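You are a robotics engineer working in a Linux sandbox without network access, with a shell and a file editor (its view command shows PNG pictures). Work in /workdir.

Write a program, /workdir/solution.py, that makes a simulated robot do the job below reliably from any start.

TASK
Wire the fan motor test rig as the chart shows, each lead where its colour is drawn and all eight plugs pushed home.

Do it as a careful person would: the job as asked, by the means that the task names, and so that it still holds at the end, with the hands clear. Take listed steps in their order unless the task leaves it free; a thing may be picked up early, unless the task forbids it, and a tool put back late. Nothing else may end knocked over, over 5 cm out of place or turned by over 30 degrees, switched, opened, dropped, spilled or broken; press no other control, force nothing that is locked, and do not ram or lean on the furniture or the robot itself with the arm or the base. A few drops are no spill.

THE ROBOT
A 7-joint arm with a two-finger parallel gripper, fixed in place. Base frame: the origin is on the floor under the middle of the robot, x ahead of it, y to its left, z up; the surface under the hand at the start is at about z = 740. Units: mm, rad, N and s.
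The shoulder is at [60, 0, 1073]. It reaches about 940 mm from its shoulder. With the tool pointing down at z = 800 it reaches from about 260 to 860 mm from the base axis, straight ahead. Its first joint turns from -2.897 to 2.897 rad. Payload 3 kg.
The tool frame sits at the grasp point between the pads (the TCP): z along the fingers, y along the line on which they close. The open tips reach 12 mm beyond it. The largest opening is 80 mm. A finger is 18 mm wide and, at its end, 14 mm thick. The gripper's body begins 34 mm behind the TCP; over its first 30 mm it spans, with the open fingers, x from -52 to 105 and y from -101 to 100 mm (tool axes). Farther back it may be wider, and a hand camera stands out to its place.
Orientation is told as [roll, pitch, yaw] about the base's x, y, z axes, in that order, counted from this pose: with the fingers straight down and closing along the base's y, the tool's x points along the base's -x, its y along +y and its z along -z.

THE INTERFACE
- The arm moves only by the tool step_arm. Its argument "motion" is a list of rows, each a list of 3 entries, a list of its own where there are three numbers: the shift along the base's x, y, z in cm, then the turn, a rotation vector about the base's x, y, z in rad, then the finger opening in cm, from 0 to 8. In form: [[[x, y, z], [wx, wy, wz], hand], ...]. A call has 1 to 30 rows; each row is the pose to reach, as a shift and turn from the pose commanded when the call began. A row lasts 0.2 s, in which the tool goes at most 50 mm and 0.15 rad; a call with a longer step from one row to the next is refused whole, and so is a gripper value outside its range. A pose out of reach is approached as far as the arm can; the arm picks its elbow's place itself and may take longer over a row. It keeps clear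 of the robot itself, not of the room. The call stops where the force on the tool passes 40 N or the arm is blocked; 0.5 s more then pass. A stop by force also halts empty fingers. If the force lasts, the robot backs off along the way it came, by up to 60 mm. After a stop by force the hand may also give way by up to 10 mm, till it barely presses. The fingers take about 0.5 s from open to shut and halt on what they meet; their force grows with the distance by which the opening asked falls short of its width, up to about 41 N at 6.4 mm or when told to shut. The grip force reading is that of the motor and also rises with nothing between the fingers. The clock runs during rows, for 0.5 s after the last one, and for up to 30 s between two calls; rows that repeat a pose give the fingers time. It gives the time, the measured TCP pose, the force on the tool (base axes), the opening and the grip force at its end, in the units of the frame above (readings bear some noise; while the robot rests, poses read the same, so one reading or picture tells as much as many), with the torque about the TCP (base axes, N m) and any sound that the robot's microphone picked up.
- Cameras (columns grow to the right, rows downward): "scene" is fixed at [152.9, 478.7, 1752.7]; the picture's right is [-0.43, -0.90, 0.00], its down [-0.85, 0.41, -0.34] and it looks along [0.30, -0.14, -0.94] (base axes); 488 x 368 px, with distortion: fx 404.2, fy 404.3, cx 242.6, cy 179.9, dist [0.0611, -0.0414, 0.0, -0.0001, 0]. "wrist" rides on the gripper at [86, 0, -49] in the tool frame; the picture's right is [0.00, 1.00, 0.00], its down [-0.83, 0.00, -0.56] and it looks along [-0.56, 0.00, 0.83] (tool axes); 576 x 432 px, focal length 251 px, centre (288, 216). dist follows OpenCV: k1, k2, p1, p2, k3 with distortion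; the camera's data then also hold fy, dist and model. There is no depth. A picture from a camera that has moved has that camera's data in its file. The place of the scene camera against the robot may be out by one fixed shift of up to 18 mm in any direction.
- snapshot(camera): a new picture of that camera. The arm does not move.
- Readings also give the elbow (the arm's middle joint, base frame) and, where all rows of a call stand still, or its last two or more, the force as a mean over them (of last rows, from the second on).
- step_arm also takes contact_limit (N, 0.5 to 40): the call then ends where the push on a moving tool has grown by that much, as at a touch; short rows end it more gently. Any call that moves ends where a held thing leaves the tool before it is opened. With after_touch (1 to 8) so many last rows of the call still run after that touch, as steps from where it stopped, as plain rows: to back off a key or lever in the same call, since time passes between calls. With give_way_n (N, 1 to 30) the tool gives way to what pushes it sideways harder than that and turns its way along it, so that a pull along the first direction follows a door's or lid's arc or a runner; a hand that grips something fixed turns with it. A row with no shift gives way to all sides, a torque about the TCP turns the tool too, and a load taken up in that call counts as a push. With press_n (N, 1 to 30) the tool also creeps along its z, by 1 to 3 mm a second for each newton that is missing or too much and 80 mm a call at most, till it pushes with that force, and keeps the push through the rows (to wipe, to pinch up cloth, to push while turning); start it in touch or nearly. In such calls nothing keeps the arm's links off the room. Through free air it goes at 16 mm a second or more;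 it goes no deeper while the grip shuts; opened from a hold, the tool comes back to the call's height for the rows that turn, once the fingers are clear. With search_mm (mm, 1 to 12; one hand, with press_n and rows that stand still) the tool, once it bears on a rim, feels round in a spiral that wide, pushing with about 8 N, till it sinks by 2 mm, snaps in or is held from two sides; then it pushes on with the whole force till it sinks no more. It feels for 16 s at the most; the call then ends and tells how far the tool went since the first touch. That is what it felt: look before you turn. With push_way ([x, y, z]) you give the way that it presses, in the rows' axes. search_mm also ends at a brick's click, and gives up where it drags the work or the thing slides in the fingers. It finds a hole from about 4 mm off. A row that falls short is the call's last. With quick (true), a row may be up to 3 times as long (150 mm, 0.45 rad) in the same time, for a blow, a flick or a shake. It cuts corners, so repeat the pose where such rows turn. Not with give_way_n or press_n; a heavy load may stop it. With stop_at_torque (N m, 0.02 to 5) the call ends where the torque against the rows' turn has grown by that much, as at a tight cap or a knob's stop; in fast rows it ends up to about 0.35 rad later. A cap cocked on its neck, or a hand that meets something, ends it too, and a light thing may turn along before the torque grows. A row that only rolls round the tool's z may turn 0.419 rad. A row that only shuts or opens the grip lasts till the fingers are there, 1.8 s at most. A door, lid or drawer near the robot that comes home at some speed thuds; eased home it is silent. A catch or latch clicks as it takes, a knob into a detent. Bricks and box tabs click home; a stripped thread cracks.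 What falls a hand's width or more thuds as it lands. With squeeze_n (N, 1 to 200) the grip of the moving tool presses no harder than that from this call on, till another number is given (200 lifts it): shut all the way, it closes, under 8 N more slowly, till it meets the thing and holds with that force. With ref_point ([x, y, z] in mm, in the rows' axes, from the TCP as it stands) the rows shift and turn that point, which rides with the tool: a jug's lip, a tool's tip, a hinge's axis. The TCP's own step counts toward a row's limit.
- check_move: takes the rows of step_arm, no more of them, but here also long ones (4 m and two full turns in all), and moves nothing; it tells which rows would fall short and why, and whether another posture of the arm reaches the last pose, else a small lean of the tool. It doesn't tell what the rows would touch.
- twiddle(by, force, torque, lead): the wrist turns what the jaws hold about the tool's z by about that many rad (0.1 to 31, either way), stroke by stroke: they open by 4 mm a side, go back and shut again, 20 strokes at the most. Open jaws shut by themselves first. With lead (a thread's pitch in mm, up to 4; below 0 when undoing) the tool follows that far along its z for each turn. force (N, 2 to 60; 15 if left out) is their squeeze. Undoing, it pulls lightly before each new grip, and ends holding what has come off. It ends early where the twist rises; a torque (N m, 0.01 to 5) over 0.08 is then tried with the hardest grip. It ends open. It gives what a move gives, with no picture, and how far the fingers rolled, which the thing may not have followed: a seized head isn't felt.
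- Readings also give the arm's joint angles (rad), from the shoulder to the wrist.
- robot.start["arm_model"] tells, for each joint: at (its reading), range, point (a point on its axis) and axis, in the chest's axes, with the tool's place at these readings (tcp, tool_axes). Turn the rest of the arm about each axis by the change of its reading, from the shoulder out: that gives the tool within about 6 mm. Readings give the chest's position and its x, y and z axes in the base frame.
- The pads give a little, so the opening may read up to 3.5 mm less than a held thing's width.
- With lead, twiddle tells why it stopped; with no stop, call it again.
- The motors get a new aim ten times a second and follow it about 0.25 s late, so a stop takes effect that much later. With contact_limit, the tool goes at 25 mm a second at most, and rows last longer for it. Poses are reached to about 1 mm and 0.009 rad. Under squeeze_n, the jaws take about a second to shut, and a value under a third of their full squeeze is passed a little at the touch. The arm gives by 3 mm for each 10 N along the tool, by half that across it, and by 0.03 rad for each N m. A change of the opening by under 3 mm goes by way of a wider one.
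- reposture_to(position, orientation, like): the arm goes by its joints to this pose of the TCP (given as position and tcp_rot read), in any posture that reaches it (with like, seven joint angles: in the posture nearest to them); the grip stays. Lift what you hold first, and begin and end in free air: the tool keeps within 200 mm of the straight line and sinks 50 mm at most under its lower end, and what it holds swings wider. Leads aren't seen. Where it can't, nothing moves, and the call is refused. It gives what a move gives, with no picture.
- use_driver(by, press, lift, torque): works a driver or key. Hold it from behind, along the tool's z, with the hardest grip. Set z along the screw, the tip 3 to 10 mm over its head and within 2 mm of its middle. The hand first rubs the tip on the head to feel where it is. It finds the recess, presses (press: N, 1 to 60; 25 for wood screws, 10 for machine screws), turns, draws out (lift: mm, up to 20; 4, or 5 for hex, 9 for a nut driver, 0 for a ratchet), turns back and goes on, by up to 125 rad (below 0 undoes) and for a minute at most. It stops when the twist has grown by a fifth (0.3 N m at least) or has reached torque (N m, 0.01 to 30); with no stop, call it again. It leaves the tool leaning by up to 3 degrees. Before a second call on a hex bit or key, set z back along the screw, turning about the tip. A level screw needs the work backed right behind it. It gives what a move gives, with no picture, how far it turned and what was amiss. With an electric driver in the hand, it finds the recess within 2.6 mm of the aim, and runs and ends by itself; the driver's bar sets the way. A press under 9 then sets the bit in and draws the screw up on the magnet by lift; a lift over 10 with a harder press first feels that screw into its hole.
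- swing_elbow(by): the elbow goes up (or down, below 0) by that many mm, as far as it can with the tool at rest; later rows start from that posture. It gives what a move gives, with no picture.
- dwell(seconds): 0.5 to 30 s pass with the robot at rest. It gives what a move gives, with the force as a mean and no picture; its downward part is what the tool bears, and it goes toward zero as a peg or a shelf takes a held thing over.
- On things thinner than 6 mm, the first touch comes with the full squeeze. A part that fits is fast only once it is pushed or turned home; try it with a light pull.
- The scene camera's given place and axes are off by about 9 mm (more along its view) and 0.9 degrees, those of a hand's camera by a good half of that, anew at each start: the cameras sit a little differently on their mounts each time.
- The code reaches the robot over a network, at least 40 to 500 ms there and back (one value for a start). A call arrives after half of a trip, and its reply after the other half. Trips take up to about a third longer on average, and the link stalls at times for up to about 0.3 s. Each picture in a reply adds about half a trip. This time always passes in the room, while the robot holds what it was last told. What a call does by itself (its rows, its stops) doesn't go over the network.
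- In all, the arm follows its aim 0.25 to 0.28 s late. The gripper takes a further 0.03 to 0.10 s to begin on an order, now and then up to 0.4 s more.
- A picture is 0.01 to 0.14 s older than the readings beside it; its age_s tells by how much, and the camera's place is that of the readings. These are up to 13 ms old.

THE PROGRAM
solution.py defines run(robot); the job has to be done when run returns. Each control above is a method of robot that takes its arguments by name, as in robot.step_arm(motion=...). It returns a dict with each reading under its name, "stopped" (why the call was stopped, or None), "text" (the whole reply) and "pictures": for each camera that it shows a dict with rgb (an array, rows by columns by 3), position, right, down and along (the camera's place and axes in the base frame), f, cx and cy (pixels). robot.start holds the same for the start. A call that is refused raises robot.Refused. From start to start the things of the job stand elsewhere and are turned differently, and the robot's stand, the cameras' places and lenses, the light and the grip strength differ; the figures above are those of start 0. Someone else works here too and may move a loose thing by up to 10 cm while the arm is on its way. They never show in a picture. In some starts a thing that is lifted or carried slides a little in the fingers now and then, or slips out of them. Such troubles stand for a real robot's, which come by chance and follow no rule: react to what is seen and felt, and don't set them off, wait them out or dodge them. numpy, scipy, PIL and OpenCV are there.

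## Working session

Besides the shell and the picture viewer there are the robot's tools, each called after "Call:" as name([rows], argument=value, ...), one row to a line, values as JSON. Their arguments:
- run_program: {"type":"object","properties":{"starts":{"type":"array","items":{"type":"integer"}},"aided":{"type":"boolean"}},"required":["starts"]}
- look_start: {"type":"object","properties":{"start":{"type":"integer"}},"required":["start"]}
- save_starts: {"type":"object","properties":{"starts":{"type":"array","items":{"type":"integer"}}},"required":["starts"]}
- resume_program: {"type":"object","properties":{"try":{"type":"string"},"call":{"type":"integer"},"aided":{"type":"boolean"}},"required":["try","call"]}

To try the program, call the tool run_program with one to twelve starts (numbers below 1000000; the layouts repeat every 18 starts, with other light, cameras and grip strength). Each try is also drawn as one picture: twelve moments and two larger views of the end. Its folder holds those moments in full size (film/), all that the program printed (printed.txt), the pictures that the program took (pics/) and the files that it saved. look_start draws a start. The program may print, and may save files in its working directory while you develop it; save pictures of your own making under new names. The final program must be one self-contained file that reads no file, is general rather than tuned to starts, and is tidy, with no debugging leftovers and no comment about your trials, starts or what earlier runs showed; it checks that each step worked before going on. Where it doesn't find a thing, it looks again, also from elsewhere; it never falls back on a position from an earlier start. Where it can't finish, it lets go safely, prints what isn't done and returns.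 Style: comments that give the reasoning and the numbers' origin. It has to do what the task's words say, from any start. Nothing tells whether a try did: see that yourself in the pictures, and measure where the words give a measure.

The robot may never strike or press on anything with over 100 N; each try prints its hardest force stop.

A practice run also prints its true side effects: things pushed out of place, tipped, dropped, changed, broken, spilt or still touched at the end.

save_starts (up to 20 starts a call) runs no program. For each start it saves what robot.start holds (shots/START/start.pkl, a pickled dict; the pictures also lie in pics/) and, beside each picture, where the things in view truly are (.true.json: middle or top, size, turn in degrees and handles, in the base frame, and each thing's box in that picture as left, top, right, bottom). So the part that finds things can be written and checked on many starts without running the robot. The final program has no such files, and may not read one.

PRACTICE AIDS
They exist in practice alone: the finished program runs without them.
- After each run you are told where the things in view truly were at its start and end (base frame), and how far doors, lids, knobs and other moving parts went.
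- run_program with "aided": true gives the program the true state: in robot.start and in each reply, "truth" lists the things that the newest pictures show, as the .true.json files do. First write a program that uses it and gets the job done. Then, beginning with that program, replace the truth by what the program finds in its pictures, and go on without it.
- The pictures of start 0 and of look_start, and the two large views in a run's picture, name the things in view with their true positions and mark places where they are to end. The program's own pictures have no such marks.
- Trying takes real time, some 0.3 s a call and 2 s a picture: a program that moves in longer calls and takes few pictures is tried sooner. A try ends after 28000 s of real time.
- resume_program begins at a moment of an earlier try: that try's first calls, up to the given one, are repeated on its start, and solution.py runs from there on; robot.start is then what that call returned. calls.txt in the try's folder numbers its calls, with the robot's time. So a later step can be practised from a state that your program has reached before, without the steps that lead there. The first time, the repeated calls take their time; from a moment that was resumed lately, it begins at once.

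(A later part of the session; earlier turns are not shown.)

```bash
cd /workdir && cat src/g_room.py src/h_plan.py
```

```text
def lattice(*axes):
    return np.stack(np.meshgrid(*axes, indexing="ij"), -1).reshape(-1, len(axes))


def finger_points(opening):
    """Points on both fingers, in the tool's frame."""
    xs = np.linspace(-9, 9, 5)
    one = np.vstack([lattice(xs, np.linspace(0, 14, 4), [12, 5, -2, -9]), lattice(xs[::2], [10, 20], [-19]),
                     lattice(xs[::2], [12, 25], [-28])]) + [0, opening / 2, 0]
    return np.vstack([one, one * [1, -1, 1]])


def body_points():
    """Points on the gripper's body, its camera and the wrist, in the tool's frame.

    The spans are the task's; the corners were found by touching the table at a slant."""
    ys, ring = np.linspace(-101, 101, 21), np.linspace(0, 2 * np.pi, 24, endpoint=False)
    section = [(x, -34) for x in np.linspace(-32, 32, 7)]
    section += [(-43, -40), (-53, -46), (-53, -65), (-53, -90), (32, -50), (32, -70), (32, -90)]
    camera = [(70, -48), (80, -42), (93, -46), (100, -52), (105, -59), (98, -72), (70, -75), (50, -90)]
    return np.array([(x, y, z) for x, z in section for y in ys]
                    + [(x, y, z) for x, z in camera for y in (-15, -5, 5, 15)]
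                    + [(60 * np.cos(a), 60 * np.sin(a), z) for a in ring for z in (-110, -140, -180, -230, -290)])


BODY = body_points()
PLUG_POINTS = np.vstack([lattice(np.linspace(-17, 17, 18), np.linspace(-7, 7, 8), [-7, 7]),
                         lattice(np.linspace(-17, 17, 18), [-7, 7], np.linspace(-7, 7, 8)),
                         lattice([-17, 17], np.linspace(-7, 7, 8), np.linspace(-7, 7, 8)),
                         lattice(np.linspace(17, 35, 10), [-1, 1], [-1, 1]),
                         lattice([SLEEVE_X - 2, SLEEVE_X + 2], np.linspace(7, 16, 6), [-2, 2])])


def posed(points, p, R):
    """Points of the tool's frame, at one pose or at many."""
    return points @ np.swapaxes(R, -1, -2) + p[..., None, :]


class Relief:
    """A map of how high things stand. The hand comes down and goes up straight, so it
    is free wherever all its points are above this map."""

    LOW, SIZE = np.array([-440.0, -600.0]), (420, 620)

    def __init__(self, points=np.zeros((0, 3)), floor=None):
        self.map = np.zeros(self.SIZE, "f4") if floor is None else floor.map.copy()
        np.maximum.at(self.map, self.cells(points), points[:, 2])
        self.wide = cv2.dilate(self.map, np.ones((7, 7), "u1"))
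        self.near = cv2.dilate(self.map, cv2.getStructuringElement(cv2.MORPH_CROSS, (3, 3)))

    def cells(self, points):
        index = np.clip(np.round((points[..., :2] - self.LOW) / CELL), 0, np.array(self.SIZE) - 1).astype(int)
        return index[..., 0], index[..., 1]

    def above(self, points, wide=False):
        """How far points are above it, allowing 2 mm to the sides, or 6 if wide."""
        return points[..., 2] - (self.wide if wide else self.near)[self.cells(points)]

    def brushed(self, points):
        """The share of the points that are in or under something."""
        cells = self.cells(points)
        return (ramp(self.map[cells] - points[..., 2], -1.5, 1.5) * (self.map[cells] > 0)).mean(-1)

    def clearance(self, p, R, opening):
        """The room under the fingers and under the rest of the hand."""
        return (self.above(posed(finger_points(opening), p, R)).min(-1),
                self.above(posed(BODY, p, R), wide=True).min(-1))


def fixed_relief():
    """The rig, with a berth round what may not be touched: switch, motor, chart and wall."""
    points = lattice(*(low + CELL * np.arange(n) for low, n in zip(Relief.LOW, Relief.SIZE)), [0.0])
    x, y = points[:, 0], points[:, 1]
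    points[:, 2] = np.max([ground(points),
                           85 * (np.hypot(x - 70, y - 233) < 22),
                           100 * (np.hypot(x - 69, y + 76) < 34), 125 * (np.hypot(x - 69, y + 76) < 14),
                           # The chart leans back from just behind the boxes, wherever it stands.
                           np.clip(2.5 * (x - 100), 0, 330) * (np.abs(y) < 340),
                           1000 * ((y < TABLE_Y[0] + 2) | (x > TABLE_X[1] - 5))], 0)
    return Relief(points)


FIXED = fixed_relief()


class Scene:
    """What has been seen of the leads."""

    def __init__(self):
        self.clouds = {colour: np.zeros((0, 3)) for colour in COLOURS}
        self.loose, self.seated = [], {}

    def update(self, views, low, high):
        """Replace what is known between two corners with what these views show there."""
        def within(points, rim=0):
            return ((points[..., :2] >= np.add(low[:2], rim)) & (points[..., :2] < np.add(high[:2], -rim))).all(-1)

        for colour, points in carve(views, low, high).items():
            self.clouds[colour] = np.vstack([self.clouds[colour][~within(self.clouds[colour])], points])
            for plug in self.seated.values():
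                points = points[~plug.holds(points, 8.0)]
            # A plug that the border cuts is better known from before.
            found = [plug for plug in find_plugs(colour, points, views) if within(plug.centre, 12)]
            found += [plug for plug in self.plugs(colour) if not within(plug.centre, 12)
                      and not any(np.linalg.norm(plug.centre - other.centre) < 15 for other in found)]
            left = 2 - sum(plug.colour == colour for plug in self.seated.values())
            self.loose = [plug for plug in self.loose if plug.colour != colour] + found[:left]

    def plugs(self, colour):
        return [plug for plug in self.loose if plug.colour == colour]

    def all_plugs(self):
        return [*self.loose, *self.seated.values()]

    def covered(self, socket, but=None):
        """Whether a cable lies where a plug in this socket would stand."""
        off = np.vstack([points for colour, points in self.clouds.items() if colour != but]) - MARKS[socket]
        return ((np.hypot(off[:, 0], off[:, 1]) < HALF[1]) & (off[:, 2] > 0) & (off[:, 2] < 40)).sum() > 4

    def buried(self, colour, beads):
        """Whether another loose lead lies across this one at any of these beads."""
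        done = [plug.colour for plug in self.seated.values()]
        others = [points for name, points in self.clouds.items() if name != colour and done.count(name) < 2]
        return (Relief(np.vstack([np.zeros((0, 3)), *others])).above(beads) < -3).sum() > 1

    def firm(self, but=None):
        """The relief of the rig and of the plugs that have been made out well."""
        plugs = [plug for plug in self.all_plugs() if plug is not but and plug.known]
        return Relief(np.vstack([np.zeros((0, 3))] + [plug.at(*PLUG_POINTS.T) for plug in plugs]), FIXED)

    def soft(self, colours=COLOURS):
        """The relief of the cables, without the excess that carving leaves round plugs."""
        points = np.vstack([self.clouds[colour] for colour in colours])
        for plug in self.all_plugs():
            if plug.known:
                points = points[~plug.holds(points, 3.0) & ~plug.holds(points - 7 * UP, 1.0)]
        return Relief(points)
PLUG_OPENING, CABLE_OPENING = 26.0, 15.0   # some 6 mm of play on either side
SOCKETS = MARKS[:len(SOCKET_Y)]
PIN_DOWN = np.array([[0.0, 1.0, 0.0], [0.0, 0.0, -1.0], [-1.0, 0.0, 0.0]])


def make_holds():
    """Ways to hold a plug by two sides: the tool's pose in the plug's frame, a cost and a kind.

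    The slant is the angle between the fingers and the pin. Near 45 degrees, with the
    camera on the pin's side, one hold serves both on the table and over a socket."""
    pad, pin, holds = lattice(np.arange(-8.5, 9), [0], np.arange(-8.5, 12)), np.eye(3)[0], []
    kinds = product(range(4), np.radians([0, 15, 30, 42, 48, 55, 70, 90, 110, -70, -90, -110]))
    for (kind, (face, slant)), place, lift in product(enumerate(kinds), (-14, -12, -10, -8.5, -5, -2),
                                                      (0, 3, 5, 6.2, 7.5, 8.8, 10.2)):
        down = turn(face * np.pi / 2 * pin)[:, 2]
        x, z = np.sin(slant) * pin - np.cos(slant) * down, np.cos(slant) * pin + np.sin(slant) * down
        p, R = place * pin - lift * down * np.copysign(1, slant), np.column_stack([x, np.cross(z, x), z])
        covered = posed(pad, p, R)
        area = (np.abs(covered) < HALF).all(1).sum()
        on_sleeve = face % 2 == 0 and np.hypot(covered[:, 0] - SLEEVE_X, covered[:, 2]).min() < 5.5
        if area >= 90 and not on_sleeve:
            holds.append((p, R, ramp(area, 220, 60), kind))
    return [np.array(column) for column in zip(*holds)]


HOLD_P, HOLD_R, HOLD_COST, HOLD_KIND = make_holds()


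def carried(centres, frames, hold):
    """The tool's poses that put a plug, held thus, at these poses."""
    return centres + (frames @ hold[0][..., None])[..., 0], frames @ hold[1]


def cheapest(steps):
    return min((step for step in steps if step and step.cost < np.inf), key=lambda step: step.cost, default=None)


class Planner:
    """Rates grasps and places in the scene as last seen. A cost of 1 is a fair risk."""

    def __init__(self, arm, scene, wiring, failures):
        self.arm, self.scene, self.wiring, self.failures = arm, scene, wiring, failures
        self.firm, self.soft = scene.firm(), scene.soft()

    def free_sockets(self, colour):
        return [socket for socket in self.wiring[colour] if socket not in self.scene.seated]

    def pose_cost(self, p, R, opening, firm):
        """Infinite where the hand would hit something or can't reach."""
        fingers, body = firm.clearance(p, R, opening)
        strain = self.arm.strain(p, R)
        pressed = -self.soft.above(posed(BODY, p, R)).min(-1)
        cost = strain + 0.3 * ramp(body, 15, 4) + 0.5 * ramp(pressed, 0, 30)
        return np.where((fingers > 0.8) & (body > 4) & (strain < 1), cost, np.inf)

    def failed_here(self, p, R):
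        """A charge for each earlier failure with much the same pose."""
        return sum(ramp(np.linalg.norm(p - q, axis=-1), 40, 10) * (0.3 + ramp((R * S).sum((-1, -2)), 2.6, 2.95))
                   for q, S in self.failures)

    def grasps(self, plug, firm):
        """The best grasp of each kind. The fingers square up a plug that is turned by up to 35 degrees."""
        level = (np.arctan2(plug.R[2, 2], plug.R[2, 1]) + np.pi / 4) % (np.pi / 2) - np.pi / 4
        rolls = [-0.42, -0.21, 0, 0.21, 0.42] if abs(plug.axis[2]) > 0.7 else np.unique([0, np.clip(level, -0.6, 0.6)])
        hold, roll = lattice(np.arange(len(HOLD_P)), rolls).T
        hold = hold.astype(int)
        p, R = carried(plug.centre, plug.R @ turn(np.outer(roll, [1, 0, 0])), (HOLD_P[hold], HOLD_R[hold]))
        downward = (R[:, 2, 2] < -0.6) & (np.abs(R[:, 2, 1]) < 0.3)
        p, R, hold, roll = p[downward], R[downward], hold[downward], roll[downward]
        low = firm.above(posed(finger_points(PLUG_OPENING)[::4], p, R)).min(-1) < 0
        p, R, hold, roll = p[~low], R[~low], hold[~low], roll[~low]
        if not len(p):
            return []
        cables = sum(self.soft.brushed(posed(finger_points(opening), p, R)) for opening in (0, PLUG_OPENING))
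        cost = (HOLD_COST[hold] + 3 * roll ** 2 + 4 * cables + self.failed_here(p, R)
                + self.pose_cost(p, R, PLUG_OPENING, firm))
        order = np.argsort(cost)
        return [SimpleNamespace(cost=cost[k], colour=plug.colour, plug=plug, at=plug.centre, p=p[k], R=R[k],
                                hold=(HOLD_P[hold[k]], HOLD_R[hold[k]]))
                for k in order[np.unique(HOLD_KIND[hold[order]], return_index=True)[1]] if cost[k] < np.inf]

    def seat(self, hold, socket, firm):
        """The best pose of the tool with the plug home in this socket."""
        frames = turn(np.outer(np.radians(np.arange(0, 360, 10)), UP)) @ PIN_DOWN
        p, R = carried(SOCKETS[socket] + HALF[0] * UP, frames, hold)
        # The cable should leave towards the front, and not across a socket that is still free.
        ways = frames[:, :, 1]
        cost = self.pose_cost(p, R, PLUG_OPENING, firm) + 0.5 * (1 + ways[:, 0])
        for other in set(range(len(SOCKETS))) - {socket, *self.scene.seated}:
            apart = SOCKETS[other] - SOCKETS[socket]
            cost += (np.linalg.norm(apart) < 60) * ramp(ways @ unit(apart) + 0.5 * ways[:, 0], 0.3, 1.0)
        cost += 0.4 * np.abs(self.arm.angles(p, R)[0])
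        best = np.argmin(cost)
        return SimpleNamespace(cost=cost[best], p=p[best], R=R[best], socket=socket)

    def other_end(self, plug):
        others = [other for other in self.scene.all_plugs() if other.colour == plug.colour and other is not plug]
        return others[0] if others else None

    def insertion(self, plug):
        """The best way to take this plug straight to one of its sockets."""
        firm, other, steps = self.scene.firm(but=plug), self.other_end(plug), []
        sockets = self.free_sockets(plug.colour)
        for grasp, socket in product(self.grasps(plug, firm), sockets):
            if grasp.hold[1][0, 2] < 0.5:
                continue
            seat = self.seat(grasp.hold, socket, firm)
            twist = abs(self.arm.angles(grasp.p, grasp.R)[0] - self.arm.angles(seat.p, seat.R)[0])
            cost = grasp.cost + seat.cost + 0.15 * twist + 2 * self.scene.covered(socket, but=plug.colour)
            if len(sockets) == 2 and other:
                # A taut lead would drag its other plug over the rail.
                cost += 3 * ramp(np.linalg.norm(other.centre - SOCKETS[socket]), 0.75 * LEAD_LENGTH, LEAD_LENGTH)
                cost += 0.5 * ((plug.centre[1] > other.centre[1]) != (socket == min(sockets)))
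            steps.append(SimpleNamespace(**{**vars(grasp), "cost": cost}, kind="insert", seat=seat, grip=grasp.cost))
        return cheapest(steps)

    def spot_cost(self, spots, colour, start, other):
        """How fit places on the open table are for the plug that is now at start.

        other is where the lead's other end is."""
        sockets = self.free_sockets(colour)
        socket = min(sockets) if start[1] > other[1] else max(sockets)
        cost = np.abs(spots[:, 1] - 0.85 * SOCKET_Y[socket] - 0.15 * other[1]) / 200
        for plug in self.scene.loose:
            if np.linalg.norm(plug.centre - start) > 1:
                cost += 2 * ramp(np.linalg.norm(spots - plug.centre, axis=1), 130, 50)
        for name, points in self.scene.clouds.items():
            if name != colour and len(points):
                cost += ramp(cKDTree(points[:, :2]).query(spots[:, :2])[0], 45, 10)
        apart = np.linalg.norm(spots - other, axis=1)
        return cost + ramp(apart, 0.7 * LEAD_LENGTH, 0.9 * LEAD_LENGTH) * (10 if len(sockets) == 1 else 1)

    def landing(self, plug, hold):
        """Where to lay a held plug, pin towards the robot, so that the slanted hand gets at it."""
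        x, y, way = lattice([-230], np.arange(-340, 341, 20), np.radians([-20, 0, 20])).T
        # The side that the fingers point to goes down.
        down = unit(hold[1][:, 2] * [0, 1, 1])
        frames = turn(np.outer(way, UP)) @ np.array([[-1, 0, 0], np.cross(down, [1, 0, 0]), -down])
        spots = np.column_stack([x, y, np.full(len(x), HALF[2] + 1.5 + SLEEVE_LENGTH * max(down[1], 0))])
        p, R = carried(spots, frames, hold)
        other = self.other_end(plug) or plug
        cost = (self.spot_cost(spots, plug.colour, plug.centre, other.centre) + 0.3 * np.abs(way)
                + self.pose_cost(p + 3 * UP, R, PLUG_OPENING, self.scene.firm(but=plug)))
        best = np.argmin(cost)
        return SimpleNamespace(cost=cost[best], p=p[best], R=R[best])

    def removal(self, plug):
        """The best way to take this plug to the open table."""
        grasp = cheapest(grasp for grasp in self.grasps(plug, self.scene.firm(but=plug)) if grasp.hold[1][0, 2] < 0.8)
        return grasp and SimpleNamespace(**vars(grasp), kind="move", landing=self.landing(plug, grasp.hold))

    def loose_ends(self, colour):
        """Each loose end of a lead: where it is last seen, how much cable may be hidden
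        beyond that, where the other end is, and its plug if that has been made out."""
        plugs = [plug for plug in self.scene.all_plugs() if plug.colour == colour and plug.known]
        cable = Cable(self.scene.clouds[colour], plugs)
        ends = [(plug.sleeve, 0.0, plug) for plug in plugs]
        if len(plugs) < 2 and len(cable.beads):
            first = plugs[0].sleeve if plugs else cable.far_end(cable.core())[0]
            last, seen = cable.far_end(first)
            hidden = np.clip((LEAD_LENGTH - seen) * (1 if plugs else 0.7), 20, 170)
            ends += [(point, hidden, None) for point in (last, first)[:2 - len(plugs)]]
        return [SimpleNamespace(colour=colour, cable=cable, at=point, hidden=hidden, plug=plug, other=ends[k - 1][0])
                for k, (point, hidden, plug) in enumerate(ends) if plug not in self.scene.seated.values()]

    def fetch(self, end, near=None):
        """The best way to lift an end out by its cable and lay it on the open table."""
        cable = end.cable
        along = cable.along(end.at)
        usable = (along + end.hidden > 15) & (along + end.hidden < LEAD_LENGTH - 60) & (cable.girth < 3.2)
        if near is not None:
            usable &= np.linalg.norm(cable.beads - near, axis=1) < 45
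        if not usable.any():
            return None
        bead, turned, pitch = lattice(np.flatnonzero(usable), np.radians([-25, 0, 25, 155, 180, 205]),
                                      np.radians([0, 25])).T
        bead = bead.astype(int)
        at, way = cable.beads[bead], cable.ways[bead]
        at[:, 2] = np.maximum(at[:, 2], ground(at) + 2)
        R = (turn(np.outer(np.arctan2(way[:, 1], way[:, 0]) + turned, UP))
             @ turn(np.outer(pitch, [0, 1, 0])) @ TOOL_DOWN)
        # The cable should lie 8 mm above the fingertips, as far as what is under them allows.
        p = at - 4 * R[:, :, 2]
        fingers, body = self.firm.clearance(p, R, CABLE_OPENING)
        rise = np.maximum(np.maximum(0.9 - fingers, 4.1 - body), 0)
        p = p + rise[:, None] * UP
        strangers = self.scene.soft([colour for colour in COLOURS if colour != end.colour])
        hang = along[bead] + end.hidden
        cost = (0.8 * ramp(rise, 3, 7) + np.where(rise > 8.5, np.inf, 0) + np.abs(hang - 55) / 120
                + np.abs(np.sin(turned)) + 0.7 * pitch + ramp(cable.girth[bead], 2.2, 3.2) + way[:, 2] ** 2
                + 8 * strangers.brushed(posed(finger_points(0), p, R))
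                + 3 * self.soft.brushed(posed(finger_points(CABLE_OPENING + 2), p, R))
                + self.pose_cost(p, R, CABLE_OPENING, self.firm) + self.failed_here(p, R))
        k = np.argmin(cost)
        step = SimpleNamespace(cost=cost[k], kind="fetch", colour=end.colour, end=end, at=at[k], p=p[k], R=R[k],
                               hang=hang[k], grounded=rise[k] > 4 and at[k, 2] < ground(at[k]) + 4)
        # The plug lands first; the hand then comes down on a slant, towards the other end.
        x, y, side = lattice([-215], np.arange(-340, 341, 20), [-1, 1]).T
        spots = np.column_stack([x, y, np.zeros(len(x))])
        rests = spots + np.outer(side, [0, 0.8 * step.hang, 0])
        start = end.plug.centre if end.plug else end.at
        cost = (self.spot_cost(spots, end.colour, start, end.other) + 0.6 * (side * (end.other[1] - y) < 0)
                + 5 * ramp(np.abs(rests[:, 1]), 330, 370))
        step.spot, step.rest = spots[np.argmin(cost)], rests[np.argmin(cost)]
        return cheapest([step])
```

```bash
cd /workdir && cat src/i_job.py src/z_debug.py
```

```text
CRUISE = 150.0                             # the TCP's height for crossing plugs, switch and motor
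# Where the camera stands for a survey: place, heading and pitch in degrees. One row looks
# from the front, the other from behind, down into the gap between rail and boxes.
STATIONS = ([((-250, -300, 250), -15, 10)] + [((-240, y, 250), 0, 10) for y in (-150, 0, 150, 300)]
            + [((-190, 380, 250), 0, 0)] + [((-45, y, 240), 165 + y / 12, 22) for y in (360, 210, 70, -70, -200, -320)])
TABLE_LOW, TABLE_HIGH = np.array([-300.0, -470.0, 2.0]), np.array([150.0, 470.0, 124.0])


class Stuck(Exception):
    """The job can't be carried on."""


def raised(p, height):
    return np.array([p[0], p[1], max(p[2], height)])


def camera_pose(place, heading, pitch):
    R = tool_axes(np.radians(heading), np.radians(pitch))
    return place - R @ CAMERA_AT, R


class Job:
    def __init__(self, robot):
        self.robot, self.arm, self.scene = robot, Arm(robot), Scene()
        self.wiring, self.failures, self.views = {}, [], {}

    def planner(self):
        return Planner(self.arm, self.scene, self.wiring, self.failures)

    # ----- getting about

    def route(self, p, R):
        """The shortest of a few ways to a pose that keeps clear of the wall, the chart and the rig."""
        arm = self.arm

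        def room(poses):
            points, axes = (np.array(column) for column in zip(*poses))
            return np.minimum(*FIXED.clearance(points, axes, arm.opening)).min()

        def inward(q):
            return np.array([min(q[0], -150), np.clip(q[1], -260, 330), max(q[2], CRUISE + 30)])

        a, b = inward(arm.p), inward(p)
        ways = ([], [(a, arm.R)], [(b, R)], [(a, arm.R), (b, R)],
                [(a, arm.upright(arm.p, arm.R, a)), (b, arm.upright(p, R, b))])
        need = min(20, room([(arm.p, arm.R), (p, R)]) - 1)
        return next((way for way in ways if room(arm.steps(way + [(p, R)], 15, 0.1)) > need), ways[-1]) + [(p, R)]

    def travel(self, p, R, **options):
        """Bring the empty hand to a pose, by way of the cruising height."""
        arm = self.arm
        for _ in range(2):
            if arm.p[2] < CRUISE - 25:
                arm.go((raised(arm.p, CRUISE), arm.R))
            if arm.go(*self.route(raised(p, CRUISE), R), (p, R), **options):
                return True
            self.unwind()
        return False

    def unwind(self):
        """Give the arm a fresh posture, high over the middle of the open table."""
        arm, middle = self.arm, np.array([-230.0, 60.0, 280.0])
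        arm.go((raised(arm.p, CRUISE + 30), arm.R))
        arm.go(*self.route(middle, arm.upright(arm.p, arm.R, middle)))
        arm.unwind(middle)

    # ----- looking

    def pictures(self, poses):
        self.arm.opening = 80.0
        return [self.arm.picture() for p, R in poses if self.travel(p, R, rest=2)]

    def locate(self):
        """Find the rig, then calibrate the hand's camera on it during a first survey."""
        arm = self.arm
        score, rig = max((spot_rig(View(picture)) for picture in self.robot.start["pictures"].values()),
                         key=lambda found: found[0])
        arm.use(rig)
        over = self.pictures([camera_pose((-250, 0, 380), 0, 10)])[0].place(arm.mount, Rig(0, 0, 0, 0))
        score, rig = match_rig(over, rig.t, 60, rig.pose[3] + np.radians(np.arange(-6, 6.1, 0.5)), 2.0)
        arm.use(rig)
        self.visit(STATIONS[:6])
        aside = self.pictures([camera_pose((-110, 150, 240), 90, 10)])
        self.visit(STATIONS[6:])
        rig, arm.mount, agree = calibrate([over, *aside, *self.views.values()], rig, arm.mount)
        if agree < 30:
            raise Stuck("the rig was not found")
        arm.use(rig)
        self.scene.update([read_colours(view, 80.0) for view in self.views.values()], TABLE_LOW, TABLE_HIGH)

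    def visit(self, stations):
        for station in stations:
            self.views.pop(station, None)
            for view in self.pictures([camera_pose(*station)]):
                self.views[station] = view

    def survey(self, y_low=-470, y_high=470):
        """Look over the table again between these limits."""
        stations = [s for s in STATIONS if y_low - 130 < s[0][1] < y_high + 130]
        if self.arm.angles(self.arm.p, self.arm.R)[0] > np.pi / 2:
            stations.reverse()
        self.visit(stations)
        views = [read_colours(self.views[station], 80.0) for station in stations if station in self.views]
        low, high = TABLE_LOW.copy(), TABLE_HIGH.copy()
        low[1], high[1] = max(y_low, low[1]), min(y_high, high[1])
        self.scene.update(views, low, high)

    def look_closely(self, point):
        """Look at one place from three more sides, the hand standing as near above it as there is room."""
        arm, poses = self.arm, []
        shifts = lattice(np.arange(-120, 1, 15), np.arange(-60, 121, 15), [0])
        for heading in (-60, 15, 95):
            R = np.repeat([tool_axes(np.radians(heading), np.radians(8))], len(shifts), 0)
            p = raised(point + 90 * UP, CRUISE - 10) + shifts + 15 * R[0, :, 0] * [-1, -1, 0]
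            cost = (np.linalg.norm(shifts, axis=1) + 1000 * (np.minimum(*FIXED.clearance(p, R, 80.0)) < 15)
                    + 1000 * (arm.strain(p, R) > 0.7))
            if cost.min() < 1000:
                poses.append((p[np.argmin(cost)], R[0]))
        if arm.angles(arm.p, arm.R)[0] > 1.0:
            poses.reverse()
        views = [read_colours(view, 80.0) for view in self.pictures(poses)]
        views += [view for view in self.views.values() if abs(view.t[1] - point[1]) < 170]
        centre = np.round(point / CELL) * CELL
        self.scene.update(views, np.maximum(centre - [70, 70, 1000], TABLE_LOW),
                          np.minimum(centre + [70, 70, 1000], TABLE_HIGH))

    def sees(self, colour, points):
        """Whether a new picture shows this colour at these points."""
        view = read_colours(self.arm.picture(), self.arm.width)
        # Gloss and shadow hide much of a black lead, so some of the points have to do.
        votes = sample(cv2.dilate(view.votes, np.ones((9, 9), "u1")), view.project(points[None]))[0]
        seen = in_sight(view, points)
        return (votes[seen, COLOURS.index(colour)] > -0.2).sum() >= 0.25 * seen.sum()

    def held_plug(self, step):
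        """The plug as it now sits between the fingers."""
        arm = self.arm
        view = read_colours(arm.picture(), arm.width)
        R = arm.R @ step.hold[1].T
        plug = Plug(step.colour, arm.p - R @ step.hold[0], R)
        view.hand[:] = False
        # The pads fix it across them; along them it may have slid by some mm and some degrees.
        axes = np.kron(np.eye(2), arm.R)
        return fit_plug(plug, [view], axes @ np.diag(np.array([3, 0.5, 3, 0.2, 1.2, 0.2]) ** -2.0) @ axes.T)

    # ----- taking hold and letting go

    def take(self, step, opening, marks):
        """Come down on a grasp, if the marks still show the lead there, and shut the fingers."""
        arm = self.arm
        arm.opening = opening
        if not (self.travel(raised(step.p + 45 * UP, CRUISE), step.R)
                and arm.can([(step.p, step.R)])
                and arm.go((step.p + 45 * UP, step.R), step=20, rest=2)
                and self.sees(step.colour, marks)
                and arm.go((step.p + 6 * UP, step.R), contact_limit=6)):
            return False
        arm.go((step.p, step.R), step=1.5, rest=1, contact_limit=3)
        if np.linalg.norm(arm.p - step.p) > 3:
            return False
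        arm.grip(0.0)
        return True

    def carry(self, *poses):
        """Move with a lead in the hand; a snag ends the move before the pull does harm."""
        return self.arm.go(*poses, step=20, contact_limit=7)

    def release(self, opening):
        self.arm.grip(opening)
        self.arm.go((raised(self.arm.p + 30 * UP, CRUISE), self.arm.R), step=15)

    def set_down(self, below):
        """Lower what reaches so far below the TCP, where the hand is, and let go of it."""
        arm = self.arm
        firm = self.scene.firm()
        drop = min(min(firm.clearance(arm.p, arm.R, PLUG_OPENING)) - 6, firm.above(arm.p, wide=True) - below)
        if drop > 0:
            arm.shift(-drop * UP, contact_limit=4)
        self.release(PLUG_OPENING)

    def pick_plug(self, step):
        arm = self.arm
        if not self.take(step, PLUG_OPENING, step.plug.at(np.linspace(-10, 14, 7), 0, 0)):
            return False
        # The body reads 13 mm; anything else is a cable, a corner or nothing.
        if not (11.5 < arm.width < 14.8 and self.carry((arm.p + 25 * UP, arm.R))):
            arm.go((step.p + UP, step.R), contact_limit=4)
            self.release(PLUG_OPENING)
            return False
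        self.scene.loose.remove(step.plug)
        return True

    def lay_plug(self, landing):
        arm = self.arm
        if (self.carry((raised(arm.p, CRUISE - 30), arm.R))
                and self.carry(*self.route(raised(landing.p, CRUISE - 30), landing.R), (landing.p + 8 * UP, landing.R))):
            arm.go((landing.p, landing.R), step=2, contact_limit=3)
            self.release(PLUG_OPENING)
            return True
        self.set_down(25)
        return False

    # ----- the three kinds of step

    def move(self, step):
        return self.pick_plug(step) and self.lay_plug(step.landing)

    def insert(self, step):
        arm, seat = self.arm, step.seat
        if not self.pick_plug(step):
            return False
        # Coming from the front keeps the cable from winding round plugs that are in.
        hover = seat.p + (PIN_LENGTH + 28) * UP
        if (self.carry((raised(arm.p, CRUISE - 15), arm.R))
                and self.carry(*self.route(hover + [-110, 0, 5], seat.R), (hover, seat.R))):
            for _ in range(3):
                arm.go(rest=2)
                if arm.width < 11.5:
                    break
                if self.plug_in(step):
                    return True
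                if not self.carry((raised(arm.p, hover[2]), arm.R)):
                    break
        if arm.width < 1:
            self.release(PLUG_OPENING)
        else:
            self.lay_plug(self.planner().landing(step.plug, step.hold))
        return False

    def plug_in(self, step):
        """Aim the held plug at its socket, feel the pin in and push it home."""
        arm, socket = self.arm, step.seat.socket
        for height in (8, 4):
            plug = self.held_plug(step)
            if plug.quality < 0.25:
                return False
            step.hold = ((arm.p - plug.centre) @ plug.R, plug.R.T @ arm.R)
            lean = np.cross(plug.axis, -UP)
            home = Plug(step.colour, SOCKETS[socket] + HALF[0] * UP,
                        turn(unit(lean) * np.arcsin(np.linalg.norm(lean))) @ plug.R)
            p, R = carried(home.centre, home.R, step.hold)
            if min(self.scene.firm().clearance(p, R, PLUG_OPENING)) < 0:
                return False
            if not arm.go((p + (PIN_LENGTH + height) * UP, R), step=5, rest=2, contact_limit=4):
                return False
        arm.shift(-7 * UP, step=1.5, contact_limit=2)
        arm.press(15, search=5)
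        snapped = "snap" in arm.reply["text"]
        if not snapped and arm.p[2] - p[2] < PIN_LENGTH - 5:
            arm.press(25)
            snapped = "snap" in arm.reply["text"]
        if not snapped and arm.p[2] - p[2] > 1.5:
            return False
        self.scene.seated[socket] = home
        arm.grip(PLUG_OPENING - 3)
        arm.shift(-35 * arm.R[:, 2], step=8)
        return True

    def fetch(self, step):
        arm, end = self.arm, step.end
        marks = end.cable.beads[np.linalg.norm(end.cable.beads - step.at, axis=1) < 15]
        if not self.take(step, CABLE_OPENING, marks):
            return False
        # The cable reads about 2 mm; empty fingers read nothing.
        if not 0.7 < arm.width < 6:
            self.release(CABLE_OPENING + 5)
            return False
        # The plug comes out best straight upwards, and then hangs clear of the boxes.
        height = step.hang + 2 * HALF[0] + BOX_TOP
        top = np.array([min(end.at[0], max(arm.p[0], -20)), max(end.at[1], min(arm.p[1], -340)), height])
        if len(self.planner().free_sockets(step.colour)) == 1:
            slack = np.sqrt(max((LEAD_LENGTH - step.hang - 30) ** 2 - (height - end.other[2]) ** 2, 80 ** 2))
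            apart = top[:2] - end.other[:2]
            top[:2] = end.other[:2] + apart * min(1, slack / np.linalg.norm(apart))
        if min(FIXED.clearance(top, arm.R, 0.0)) < 15:
            top[:2] = arm.p[:2]
        R = arm.upright(arm.p, arm.R, step.spot)
        if not (self.carry((arm.p + 12 * UP, arm.R), (raised(top, arm.p[2] + 20), arm.R))
                and self.carry(*self.route(step.spot + height * UP, R))):
            self.set_down(25)
            return False
        laid = self.carry((step.spot + (step.hang + 20) * UP, R), (step.rest + 30 * UP, R))
        self.set_down(25)
        return laid

    # ----- choosing

    def steps_for(self, planner, end, near=None):
        """The best step for one loose end."""
        plug = end.plug
        insertion = planner.insertion(plug) if plug and plug.sure > 0.5 else None
        if insertion and insertion.grip < 1.8:
            # A plug that stands on its pin falls as soon as a lead near it is moved.
            insertion.cost -= 1.0 * (plug.axis[2] < -0.9)
            step = insertion
        else:
            steps = [insertion, plug and planner.removal(plug), planner.fetch(end, near)]
            for step, charge in zip(steps, (0, 1.5, 2.3)):
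                if step:
                    step.cost += charge
            step = cheapest(steps)
        # The lead on top goes first, or it would be dragged along.
        if step:
            step.cost += 1.0 * self.scene.buried(end.colour, end.cable.beads[end.cable.along(end.at) < 280])
        return step

    def choose(self, like=None):
        """The next step; or, after a closer look, the best one for the same end."""
        planner, steps = self.planner(), []
        for colour in [like.colour] if like else COLOURS:
            ends = planner.loose_ends(colour) if planner.free_sockets(colour) else []
            if like:
                place = like.end.at if like.kind == "fetch" else like.plug.sleeve
                ends = sorted(ends, key=lambda end: np.linalg.norm(end.at - place))[:1]
            steps += [self.steps_for(planner, end, like and like.at) for end in ends]
        return cheapest(steps)

    def work(self):
        self.locate()
        self.wiring = dict(red=[1, 2], yellow=[0, 4], blue=[5, 6], black=[3, 7])
        for _ in range(45):
            if len(self.scene.seated) == len(SOCKETS):
                return
            rough = self.choose()
            if rough is None:
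                raise Stuck("no way was found to take hold of a lead")
            self.look_closely(rough.at)
            step = self.choose(rough)
            if step is None or np.linalg.norm(step.at - rough.at) > 55:
                self.failures.append((rough.p, rough.R))
                continue
            before = self.scene.clouds[step.colour][:, 1]
            if not getattr(self, step.kind)(step):
                self.failures.append((step.p, step.R))
            if self.arm.opening < 1:
                self.release(PLUG_OPENING)
            touched = np.r_[before, self.arm.p[1]]
            self.survey(CELL * (touched.min() // CELL) - 90, CELL * (touched.max() // CELL) + 90)
        raise Stuck("too many attempts")


def run(robot):
    job = Job(robot)
    try:
        job.work()
    except Stuck as reason:
        print("Not done:", reason)

import time as _time, pickle as _pickle, traceback as _tb
np.set_printoptions(precision=1, suppress=True, linewidth=200)
_T0=_time.time(); _LOG=[]; _J=[None]; _N=[0]; _TRUTH={}; _OUT=open('log.txt','w'); _RT={}
_BGR=dict(red=(40,40,255),yellow=(0,210,230),blue=(255,110,30),black=(0,0,0))
def _say(*a):
    j=_J[0]; print('[%d %.0fs]'%(_N[0],j.arm.reply.get('time',0) if j else 0),*a,file=_OUT,flush=True)
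class _Robot:
    def __init__(s,r): s._r=r; s.start=r.start; s.Refused=r.Refused
    def __getattr__(s,n):
        f=getattr(s._r,n)
        def g(**k):
            t=_time.time(); r=f(**k); _N[0]+=1; e=_RT.setdefault(n,[0,0]); e[0]+=1; e[1]+=_time.time()-t
            if r.get('truth'): _TRUTH['t']=r['truth']
            if n=='step_arm' and (r['stopped'] or 'heard' in r['text']):
                _say('   stop:',(r['stopped'] or '')[:70],'|',r.get('heard'),'F',r['force'],'w',r['grip_width'],'went',r.get('the tool went since the first touch'))
            if n=='check_move' and 'would fall short' in r: _say('   check:',r['text'][:300].replace('\n',' '))
            return r
        return g
def _desc(s):
    if not s: return '-'
    arm=_J[0].arm
    h,t,_=arm.angles(s.p,s.R); o='%s %s c%.1f at%s h%d t%d'%(s.kind,s.colour,s.cost,np.round(s.at).astype(int),np.degrees(h),np.degrees(np.linalg.norm(t)))
    if s.kind!='fetch': o+=' a%d q%.2f s%.1f'%(round(np.degrees(np.arccos(s.hold[1][0,2]))),s.plug.quality,s.plug.sure)
    if s.kind=='insert': o+=' sock%d h%d'%(s.seat.socket,np.degrees(arm.angles(s.seat.p,s.seat.R)[0]))
    if s.kind=='move': o+=' to%s'%np.round(s.landing.p)
    if s.kind=='fetch': o+=' hang%d(hid%d) end%s pz%.1f spot%s'%(s.hang,s.end.hidden,np.round(s.end.at).astype(int),s.p[2],s.spot[:2])
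    return o
def _true(colour):
    rig=_J[0].arm.rig
    return [((np.array(o['centre'])-[*rig.t[:2],740])@rig.R,o['tilt']) for o in _TRUTH.get('t',[]) if o['name'].startswith(colour) and 'plug' in o['name']]
def _err(plug):
    T=_true(plug.colour)
    if not T: return ''
    c,t=min(T,key=lambda x:np.linalg.norm(x[0]-plug.at(9,4.5,0)))
    return 'err%s dt%d'%(plug.at(9,4.5,0)-c,np.degrees(np.arccos(-plug.axis[2]))-t)
def _draw(j,step=None):
    im=np.full((460,950,3),235,'u1'); f=lambda p:tuple(int(x) for x in (475-p[1],155-p[0]))
    for n,b in SOLIDS.items():
        a=np.array(b).T; cv2.rectangle(im,f(a[0]),f(a[1]),(150,190,150),1)
    for y in SOCKET_Y: cv2.circle(im,f([0,y]),3,(150,190,150),1)
    for c,P in j.scene.clouds.items():
        P=P[np.argsort(P[:,2])]; k=np.minimum(P[:,2:]/130,.7); col=np.array(_BGR[c])*(1-k)+k*np.array((255,255,255) if c!='black' else (255,0,255))
        u,v=np.clip(475-P[:,1],0,948).astype(int),np.clip(155-P[:,0],0,458).astype(int)
        for a in (0,1):
            for b in (0,1): im[v+a,u+b]=col
    for p in j.scene.all_plugs():
        col=(0,160,0) if p.known else (160,160,160)
        cv2.line(im,f(p.at(-17,0,0)),f(p.tip),col,2); cv2.line(im,f(p.at(6,0,0)),f(p.sleeve),col,2)
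    if step:
        for sgn in (-1,1): cv2.line(im,f(step.p+step.R@[-9,sgn*12,5]),f(step.p+step.R@[9,sgn*12,5]),(255,0,255),3)
        to=step.spot if step.kind=='fetch' else step.seat.p if step.kind=='insert' else step.landing.p
        cv2.arrowedLine(im,f(step.p),f(to),(255,0,255),1,tipLength=0.05)
        if step.kind=='fetch': cv2.line(im,f(to),f(step.rest),(255,0,255),1)
    cv2.putText(im,'%d %s'%(_N[0],step.kind if step else ''),(10,25),0,.8,(0,0,0),2)
    cv2.imwrite('plan%04d.png'%_N[0],im)
def _wrap(cls,name,before=None,after=None):
    f=getattr(cls,name)
    def g(s,*a,**k):
        if before: before(s,*a,**k)
        r=f(s,*a,**k)
        if after: after(s,r,*a,**k)
        return r
    setattr(cls,name,g)
_SUM=[]
def _state(j):
    return dict(rig=j.arm.rig.pose,mount=j.arm.mount,clouds={c:P.astype('i2') for c,P in j.scene.clouds.items()},failures=list(j.failures),wiring=j.wiring,
      loose=[(p.colour,p.centre,p.R,p.quality,p.sure) for p in j.scene.loose],seated={k:(p.colour,p.centre,p.R,p.quality,p.sure) for k,p in j.scene.seated.items()})
def _b(s,step):
    _say('STEP',_desc(step),_err(step.plug) if step.kind!='fetch' else ''); _draw(s,step); _LOG.append(('state',_N[0],_state(s))); _SUM.append('%s%s'%(step.kind[0].upper(),step.colour[:3]))
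def _a(s,r,step):
    _say('  ->',r,'q',np.array(s.arm.reply['joint angles'])); _SUM[-1]+='' if r else '!%d'%_N[0]
for _n in ('fetch','move','insert'): _wrap(Job,_n,_b,_a)
_wrap(Job,'choose',None,lambda s,r,like=None:_say('rough' if like is None else 'fine ',_desc(r)) if like is None or r is None or np.linalg.norm(r.at-like.at)>55 else None)
_wrap(Job,'take',None,lambda s,r,step,*a:_say('  take',r,'w',s.arm.width,'off',s.arm.measured()[0]-step.p))
_wrap(Job,'unwind',lambda s:_say('  unwind',s.arm.p,np.array(s.arm.reply['joint angles'])))
_wrap(Job,'set_down',lambda s,*a:_say('  set_down',s.arm.p,'w',s.arm.width))
_wrap(Job,'sees',None,lambda s,r,*a:None if r else _say('  not seen'))
def _h(s,r,step):
    R=s.arm.R@step.hold[1].T; c=s.arm.p-R@step.hold[0]
    _say('  held q%.2f shift%s turn%s'%(r.quality,(r.centre-c)@s.arm.R,np.degrees(turn_of(r.R@R.T))@s.arm.R),_err(r))
    _LOG.append(('held',_N[0],step.colour,step.hold,s.arm.width))
_wrap(Job,'held_plug',None,_h)
_wrap(Job,'plug_in',None,lambda s,r,step:_say('  plug_in',r))
_wrap(Arm,'press',None,lambda s,r,*a,**k:_say('  pressed',s.p,s.reply.get('mean force')))
def _g(s,r,*poses,**k):
    if not r and not s.reply['stopped']: _say('   short',s.p,'wanted',poses[-1][0] if poses else None,np.array(s.reply['joint angles']))
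_wrap(Arm,'go',None,_g)
_wrap(Arm,'picture',None,lambda s,r:_LOG.append(('pic',_N[0],s.width)))
_wrap(Scene,'update',None,lambda s,r,views,low,high:_LOG.append(('update',_N[0],len(views),low,high,_TRUTH.get('t'))))
_init=Job.__init__
def _i(s,robot): _init(s,robot); _J[0]=s
Job.__init__=_i
_run=run
def run(robot):
    try: _run(_Robot(robot))
    except Exception: print(_tb.format_exc()[-900:])
    j=_J[0]; _draw(j); _LOG.append(('state',_N[0],_state(j))); _pickle.dump(_LOG,open('log.pkl','wb'))
    _say(_RT,_time.process_time())
    print('seated',len(j.scene.seated),' '.join(_SUM),'| calls',_N[0],'sim %d real %d'%(j.arm.reply['time'],_time.time()-_T0))
```

```bash
cd /workdir && cat dev.py build.sh short.py fails.py t16.py t17.py t18.py; ls runs | tail -40
```

```text
import glob,pickle,json,time,sys,os
for _f in sorted(glob.glob('/workdir/src/[a-y]_*.py')): exec(compile(open(_f).read(),_f,'exec'))
from mont import mont
np.set_printoptions(precision=2,suppress=True,linewidth=200)
def load(l):
    d=pickle.load(open(f'/workdir/cache/{l}.pkl','rb')); rig=Rig(*d['rig'])
    V=[View(p).place(d['mount'],rig) for p in d['pics']]
    for v,t in zip(V,d['tags']): v.tag=t
    return V,rig,d
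BGR=dict(red=(40,40,255),yellow=(0,210,230),blue=(255,110,30),black=(0,0,0))
def plan_img(cloud,s=1.0):
    im=np.full((int(460*s),int(950*s),3),235,'u1')
    f=lambda p:np.stack([(475-p[...,1])*s,(155-p[...,0])*s],-1)
    for n,b in SOLIDS.items():
        a=f(np.array(b).T).astype(int); cv2.rectangle(im,tuple(a[0]),tuple(a[1]),(150,190,150),1)
    for y in SOCKET_Y: cv2.circle(im,tuple(f(np.array([0,y])).astype(int)),3,(150,190,150),1)
    A=[(p,c) for c,P in cloud.items() for p in P]; A.sort(key=lambda x:x[0][2])
    for p,c in A:
        q=f(p).astype(int); k=min(p[2]/130,.7); col=tuple(float(x) for x in np.array(BGR[c])*(1-k)+k*np.array((255,255,255) if c!='black' else (255,0,255)))
        cv2.rectangle(im,tuple(q-int(s*.9)),tuple(q+int(s*.9)),col,-1)
    return im,f
class Replay:
    def __init__(s,d):
        s.d=d if '/' in d else glob.glob(f'/workdir/runs/{d.split("_")[0]}_start{d.split("_")[1]}')[0]
        s.L=pickle.load(open(s.d+'/log.pkl','rb'))
        F=sorted((f for f in glob.glob(s.d+'/pics/*_wrist.png') if '/000_' not in f),key=lambda f:int(os.path.basename(f).split('_')[0]))
        P=[x for x in s.L if x[0]=='pic']; s.files={x[1]:f for x,f in zip(P,F)}; s.width={x[1]:x[2] for x in P}
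        s.states={x[1]:x[2] for x in s.L if x[0]=='state'}; st=s.states[max(s.states)]
        s.rig,s.mount=Rig(*st['rig']),st['mount']; s.updates={x[1]:x[2:] for x in s.L if x[0]=='update'}
    def raw(s,n):
        j=json.load(open(s.files[n][:-3]+'json')); j['rgb']=cv2.imread(s.files[n])[...,::-1]; return View(j)
    def view(s,n): return read_colours(s.raw(n).place(s.mount,s.rig),s.width[n])
    def last(s,n,k): return [m for m in s.files if m<=n][-k:]
    def group(s,n):
        n=max(m for m in s.updates if m<=n); k,low,high,T=s.updates[n]; return [s.view(m) for m in s.last(n,k)],low,high
    def scene(s,n):
        st=s.states[max(m for m in s.states if m<=n)]; sc=Scene(); sc.clouds={c:P.astype(float) for c,P in st['clouds'].items()}
        def mk(p): q=Plug(*p[:4]); q.sure=p[4]; return q
        sc.loose=[mk(p) for p in st['loose']]; sc.seated={k:mk(p) for k,p in st['seated'].items()}
        class F: start=dict(tcp_rot=[0,0,0],position=[200,400,1000])
        arm=Arm(F); arm.use(s.rig)
        return Planner(arm,sc,st['wiring'],st['failures'])
    def bgr(s,n): return cv2.imread(s.files[n])
def draw_plug(im,v,p,col=(0,255,0),k=1):
    for q in v.project(outline(p,v.t)[0]): cv2.circle(im,tuple(((q+.5)*k).astype(int)),1,col,-1)
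    for a,b in ((p.at(17,0,0),p.tip),(p.at(6,7,0),p.sleeve)): cv2.line(im,*[tuple(((v.project(x)+.5)*k).astype(int)) for x in (a,b)],col,1)
#!/bin/bash
cd /workdir
python - "$@" <<'P'
import glob,sys
files=sorted(glob.glob('src/[a-y]_*.py'))+[f if f!='debug' else 'src/z_debug.py' for f in sys.argv[1:]]
open('solution.py','w').write('\n\n'.join(open(f).read().rstrip('\n')+'\n' for f in files))
P
python -c "import ast;ast.parse(open('solution.py').read())" && wc -l solution.py
_ch=Job.choose
def _c(s,like=None):
    if len(_SUM)>=5: raise Stuck('enough')
    return _ch(s,like)
Job.choose=_c
import sys,glob,re
for d in sorted(glob.glob(f'runs/{sys.argv[1]}_*')):
    t=open(d+'/log.txt').read().split('STEP ')[1:]
    for b in t:
        L=b.split('\n'); k=[i for i,l in enumerate(L) if '  -> ' in l]
        if not k: continue
        L=L[:k[0]+1]
        if '-> False' in L[-1] and (len(sys.argv)>2 or not any('q0.00' in l for l in L)):
            def sh(l):
                l=re.sub(r'^\[(\d+) \d+s\]\s*','',l); l=re.sub(r'stop: stopped in row \d+: ','',l); l=l.replace('the force on the tool changed by as much as was aske','CONTACT').replace('| None','').replace('went None','')
                return re.sub(r'\s+',' ',l)[:110]
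            print(d.split('start')[1],L[-1].split()[0][1:],re.sub(r'\s+',' ',L[0])[:62],'::','; '.join(sh(l) for l in L[1:-1])[:330])
from dev import *
R=Replay(sys.argv[1]); ims=[]
for n in map(int,sys.argv[2].split(',')):
    v=R.view(n); im=R.bgr(n)
    for q in v.project(MARKS): cv2.circle(im,tuple(np.round(q).astype(int)),1,(0,255,0),-1)
    cv2.putText(im,str(n),(5,20),0,.7,(255,0,255),2); ims.append(im)
    if len(sys.argv)>3:
        vo=np.full(im.shape,128,'u1')
        for k,c in enumerate(COLOURS): a=np.clip(v.votes[...,k:k+1],0,1); vo=(vo*(1-a)+a*np.array(BGR[c])).astype('u1')
        vo[v.hand]=(200,150,200); ims.append(vo)
mont(ims,'v/a.png',2 if len(ims)<=4 else 3 if len(sys.argv)==3 else 4,1 if len(ims)<=6 else .8)
from dev import *
R=Replay(sys.argv[1]); n=int(sys.argv[2]); c=sys.argv[3]
V,low,high=R.group(n); C=carve(V,low,high); P=find_plugs(c,C[c],V)
for p in P: print(p.centre,p.axis,p.R[:,1],p.quality,p.sure)
ims=[]
for p in P:
  for v in sorted(V,key=lambda v:np.linalg.norm(v.t-p.centre))[:5]:
    im=cv2.resize(v.rgb[...,::-1],None,fx=4,fy=4,interpolation=cv2.INTER_CUBIC); draw_plug(im,v,p,k=4)
    q=np.clip((v.project(p.centre)*4).astype(int),170,np.array(v.size)*4-170); ims.append(im[q[1]-170:q[1]+170,q[0]-170:q[0]+170])
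mont(ims,'v/a.png',5 if len(V)>4 else 4,1)
from dev import *
R=Replay(sys.argv[1]); pl=R.scene(int(sys.argv[2])); arm=pl.arm
for plug in pl.scene.loose:
    if len(sys.argv)>3 and plug.colour!=sys.argv[3]: continue
    print(plug.colour,plug.centre,plug.axis,plug.R[:,1],'q%.2f s%.1f'%(plug.quality,plug.sure))
    firm=pl.scene.firm(but=plug)
    for g in pl.grasps(plug,firm):
        a=np.degrees(np.arccos(g.hold[1][0,2]))
        cab=[float(pl.soft.brushed(posed(finger_points(o),g.p,g.R))) for o in (0,PLUG_OPENING)]
        print('   a%d c%.2f h%d'%(round(a),g.cost,np.degrees(arm.angles(g.p,g.R)[0])),'cab',np.array(cab),'pose %.2f'%pl.pose_cost(g.p,g.R,PLUG_OPENING,firm),'strain %.2f'%arm.strain(g.p,g.R),[(s,round(float(x.cost),2),int(np.degrees(arm.angles(x.p,x.R)[0]))) for s in pl.free_sockets(plug.colour) for x in [pl.seat(g.hold,s,firm)]] if a<60 else '')
002_start0
004_start36
005_start10
005_start15
006_start15
007_start15
008_start15
009_start24
009_start32
010_start54
010_start55
010_start56
010_start57
010_start58
010_start59
010_start61
010_start62
011_start63
011_start64
011_start65
011_start66
011_start67
011_start69
011_start70
011_start71
012_start0
012_start15
012_start6
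013_start0
013_start1
013_start10
013_start13
013_start15
013_start2
013_start3
013_start5
013_start6
013_start8
```

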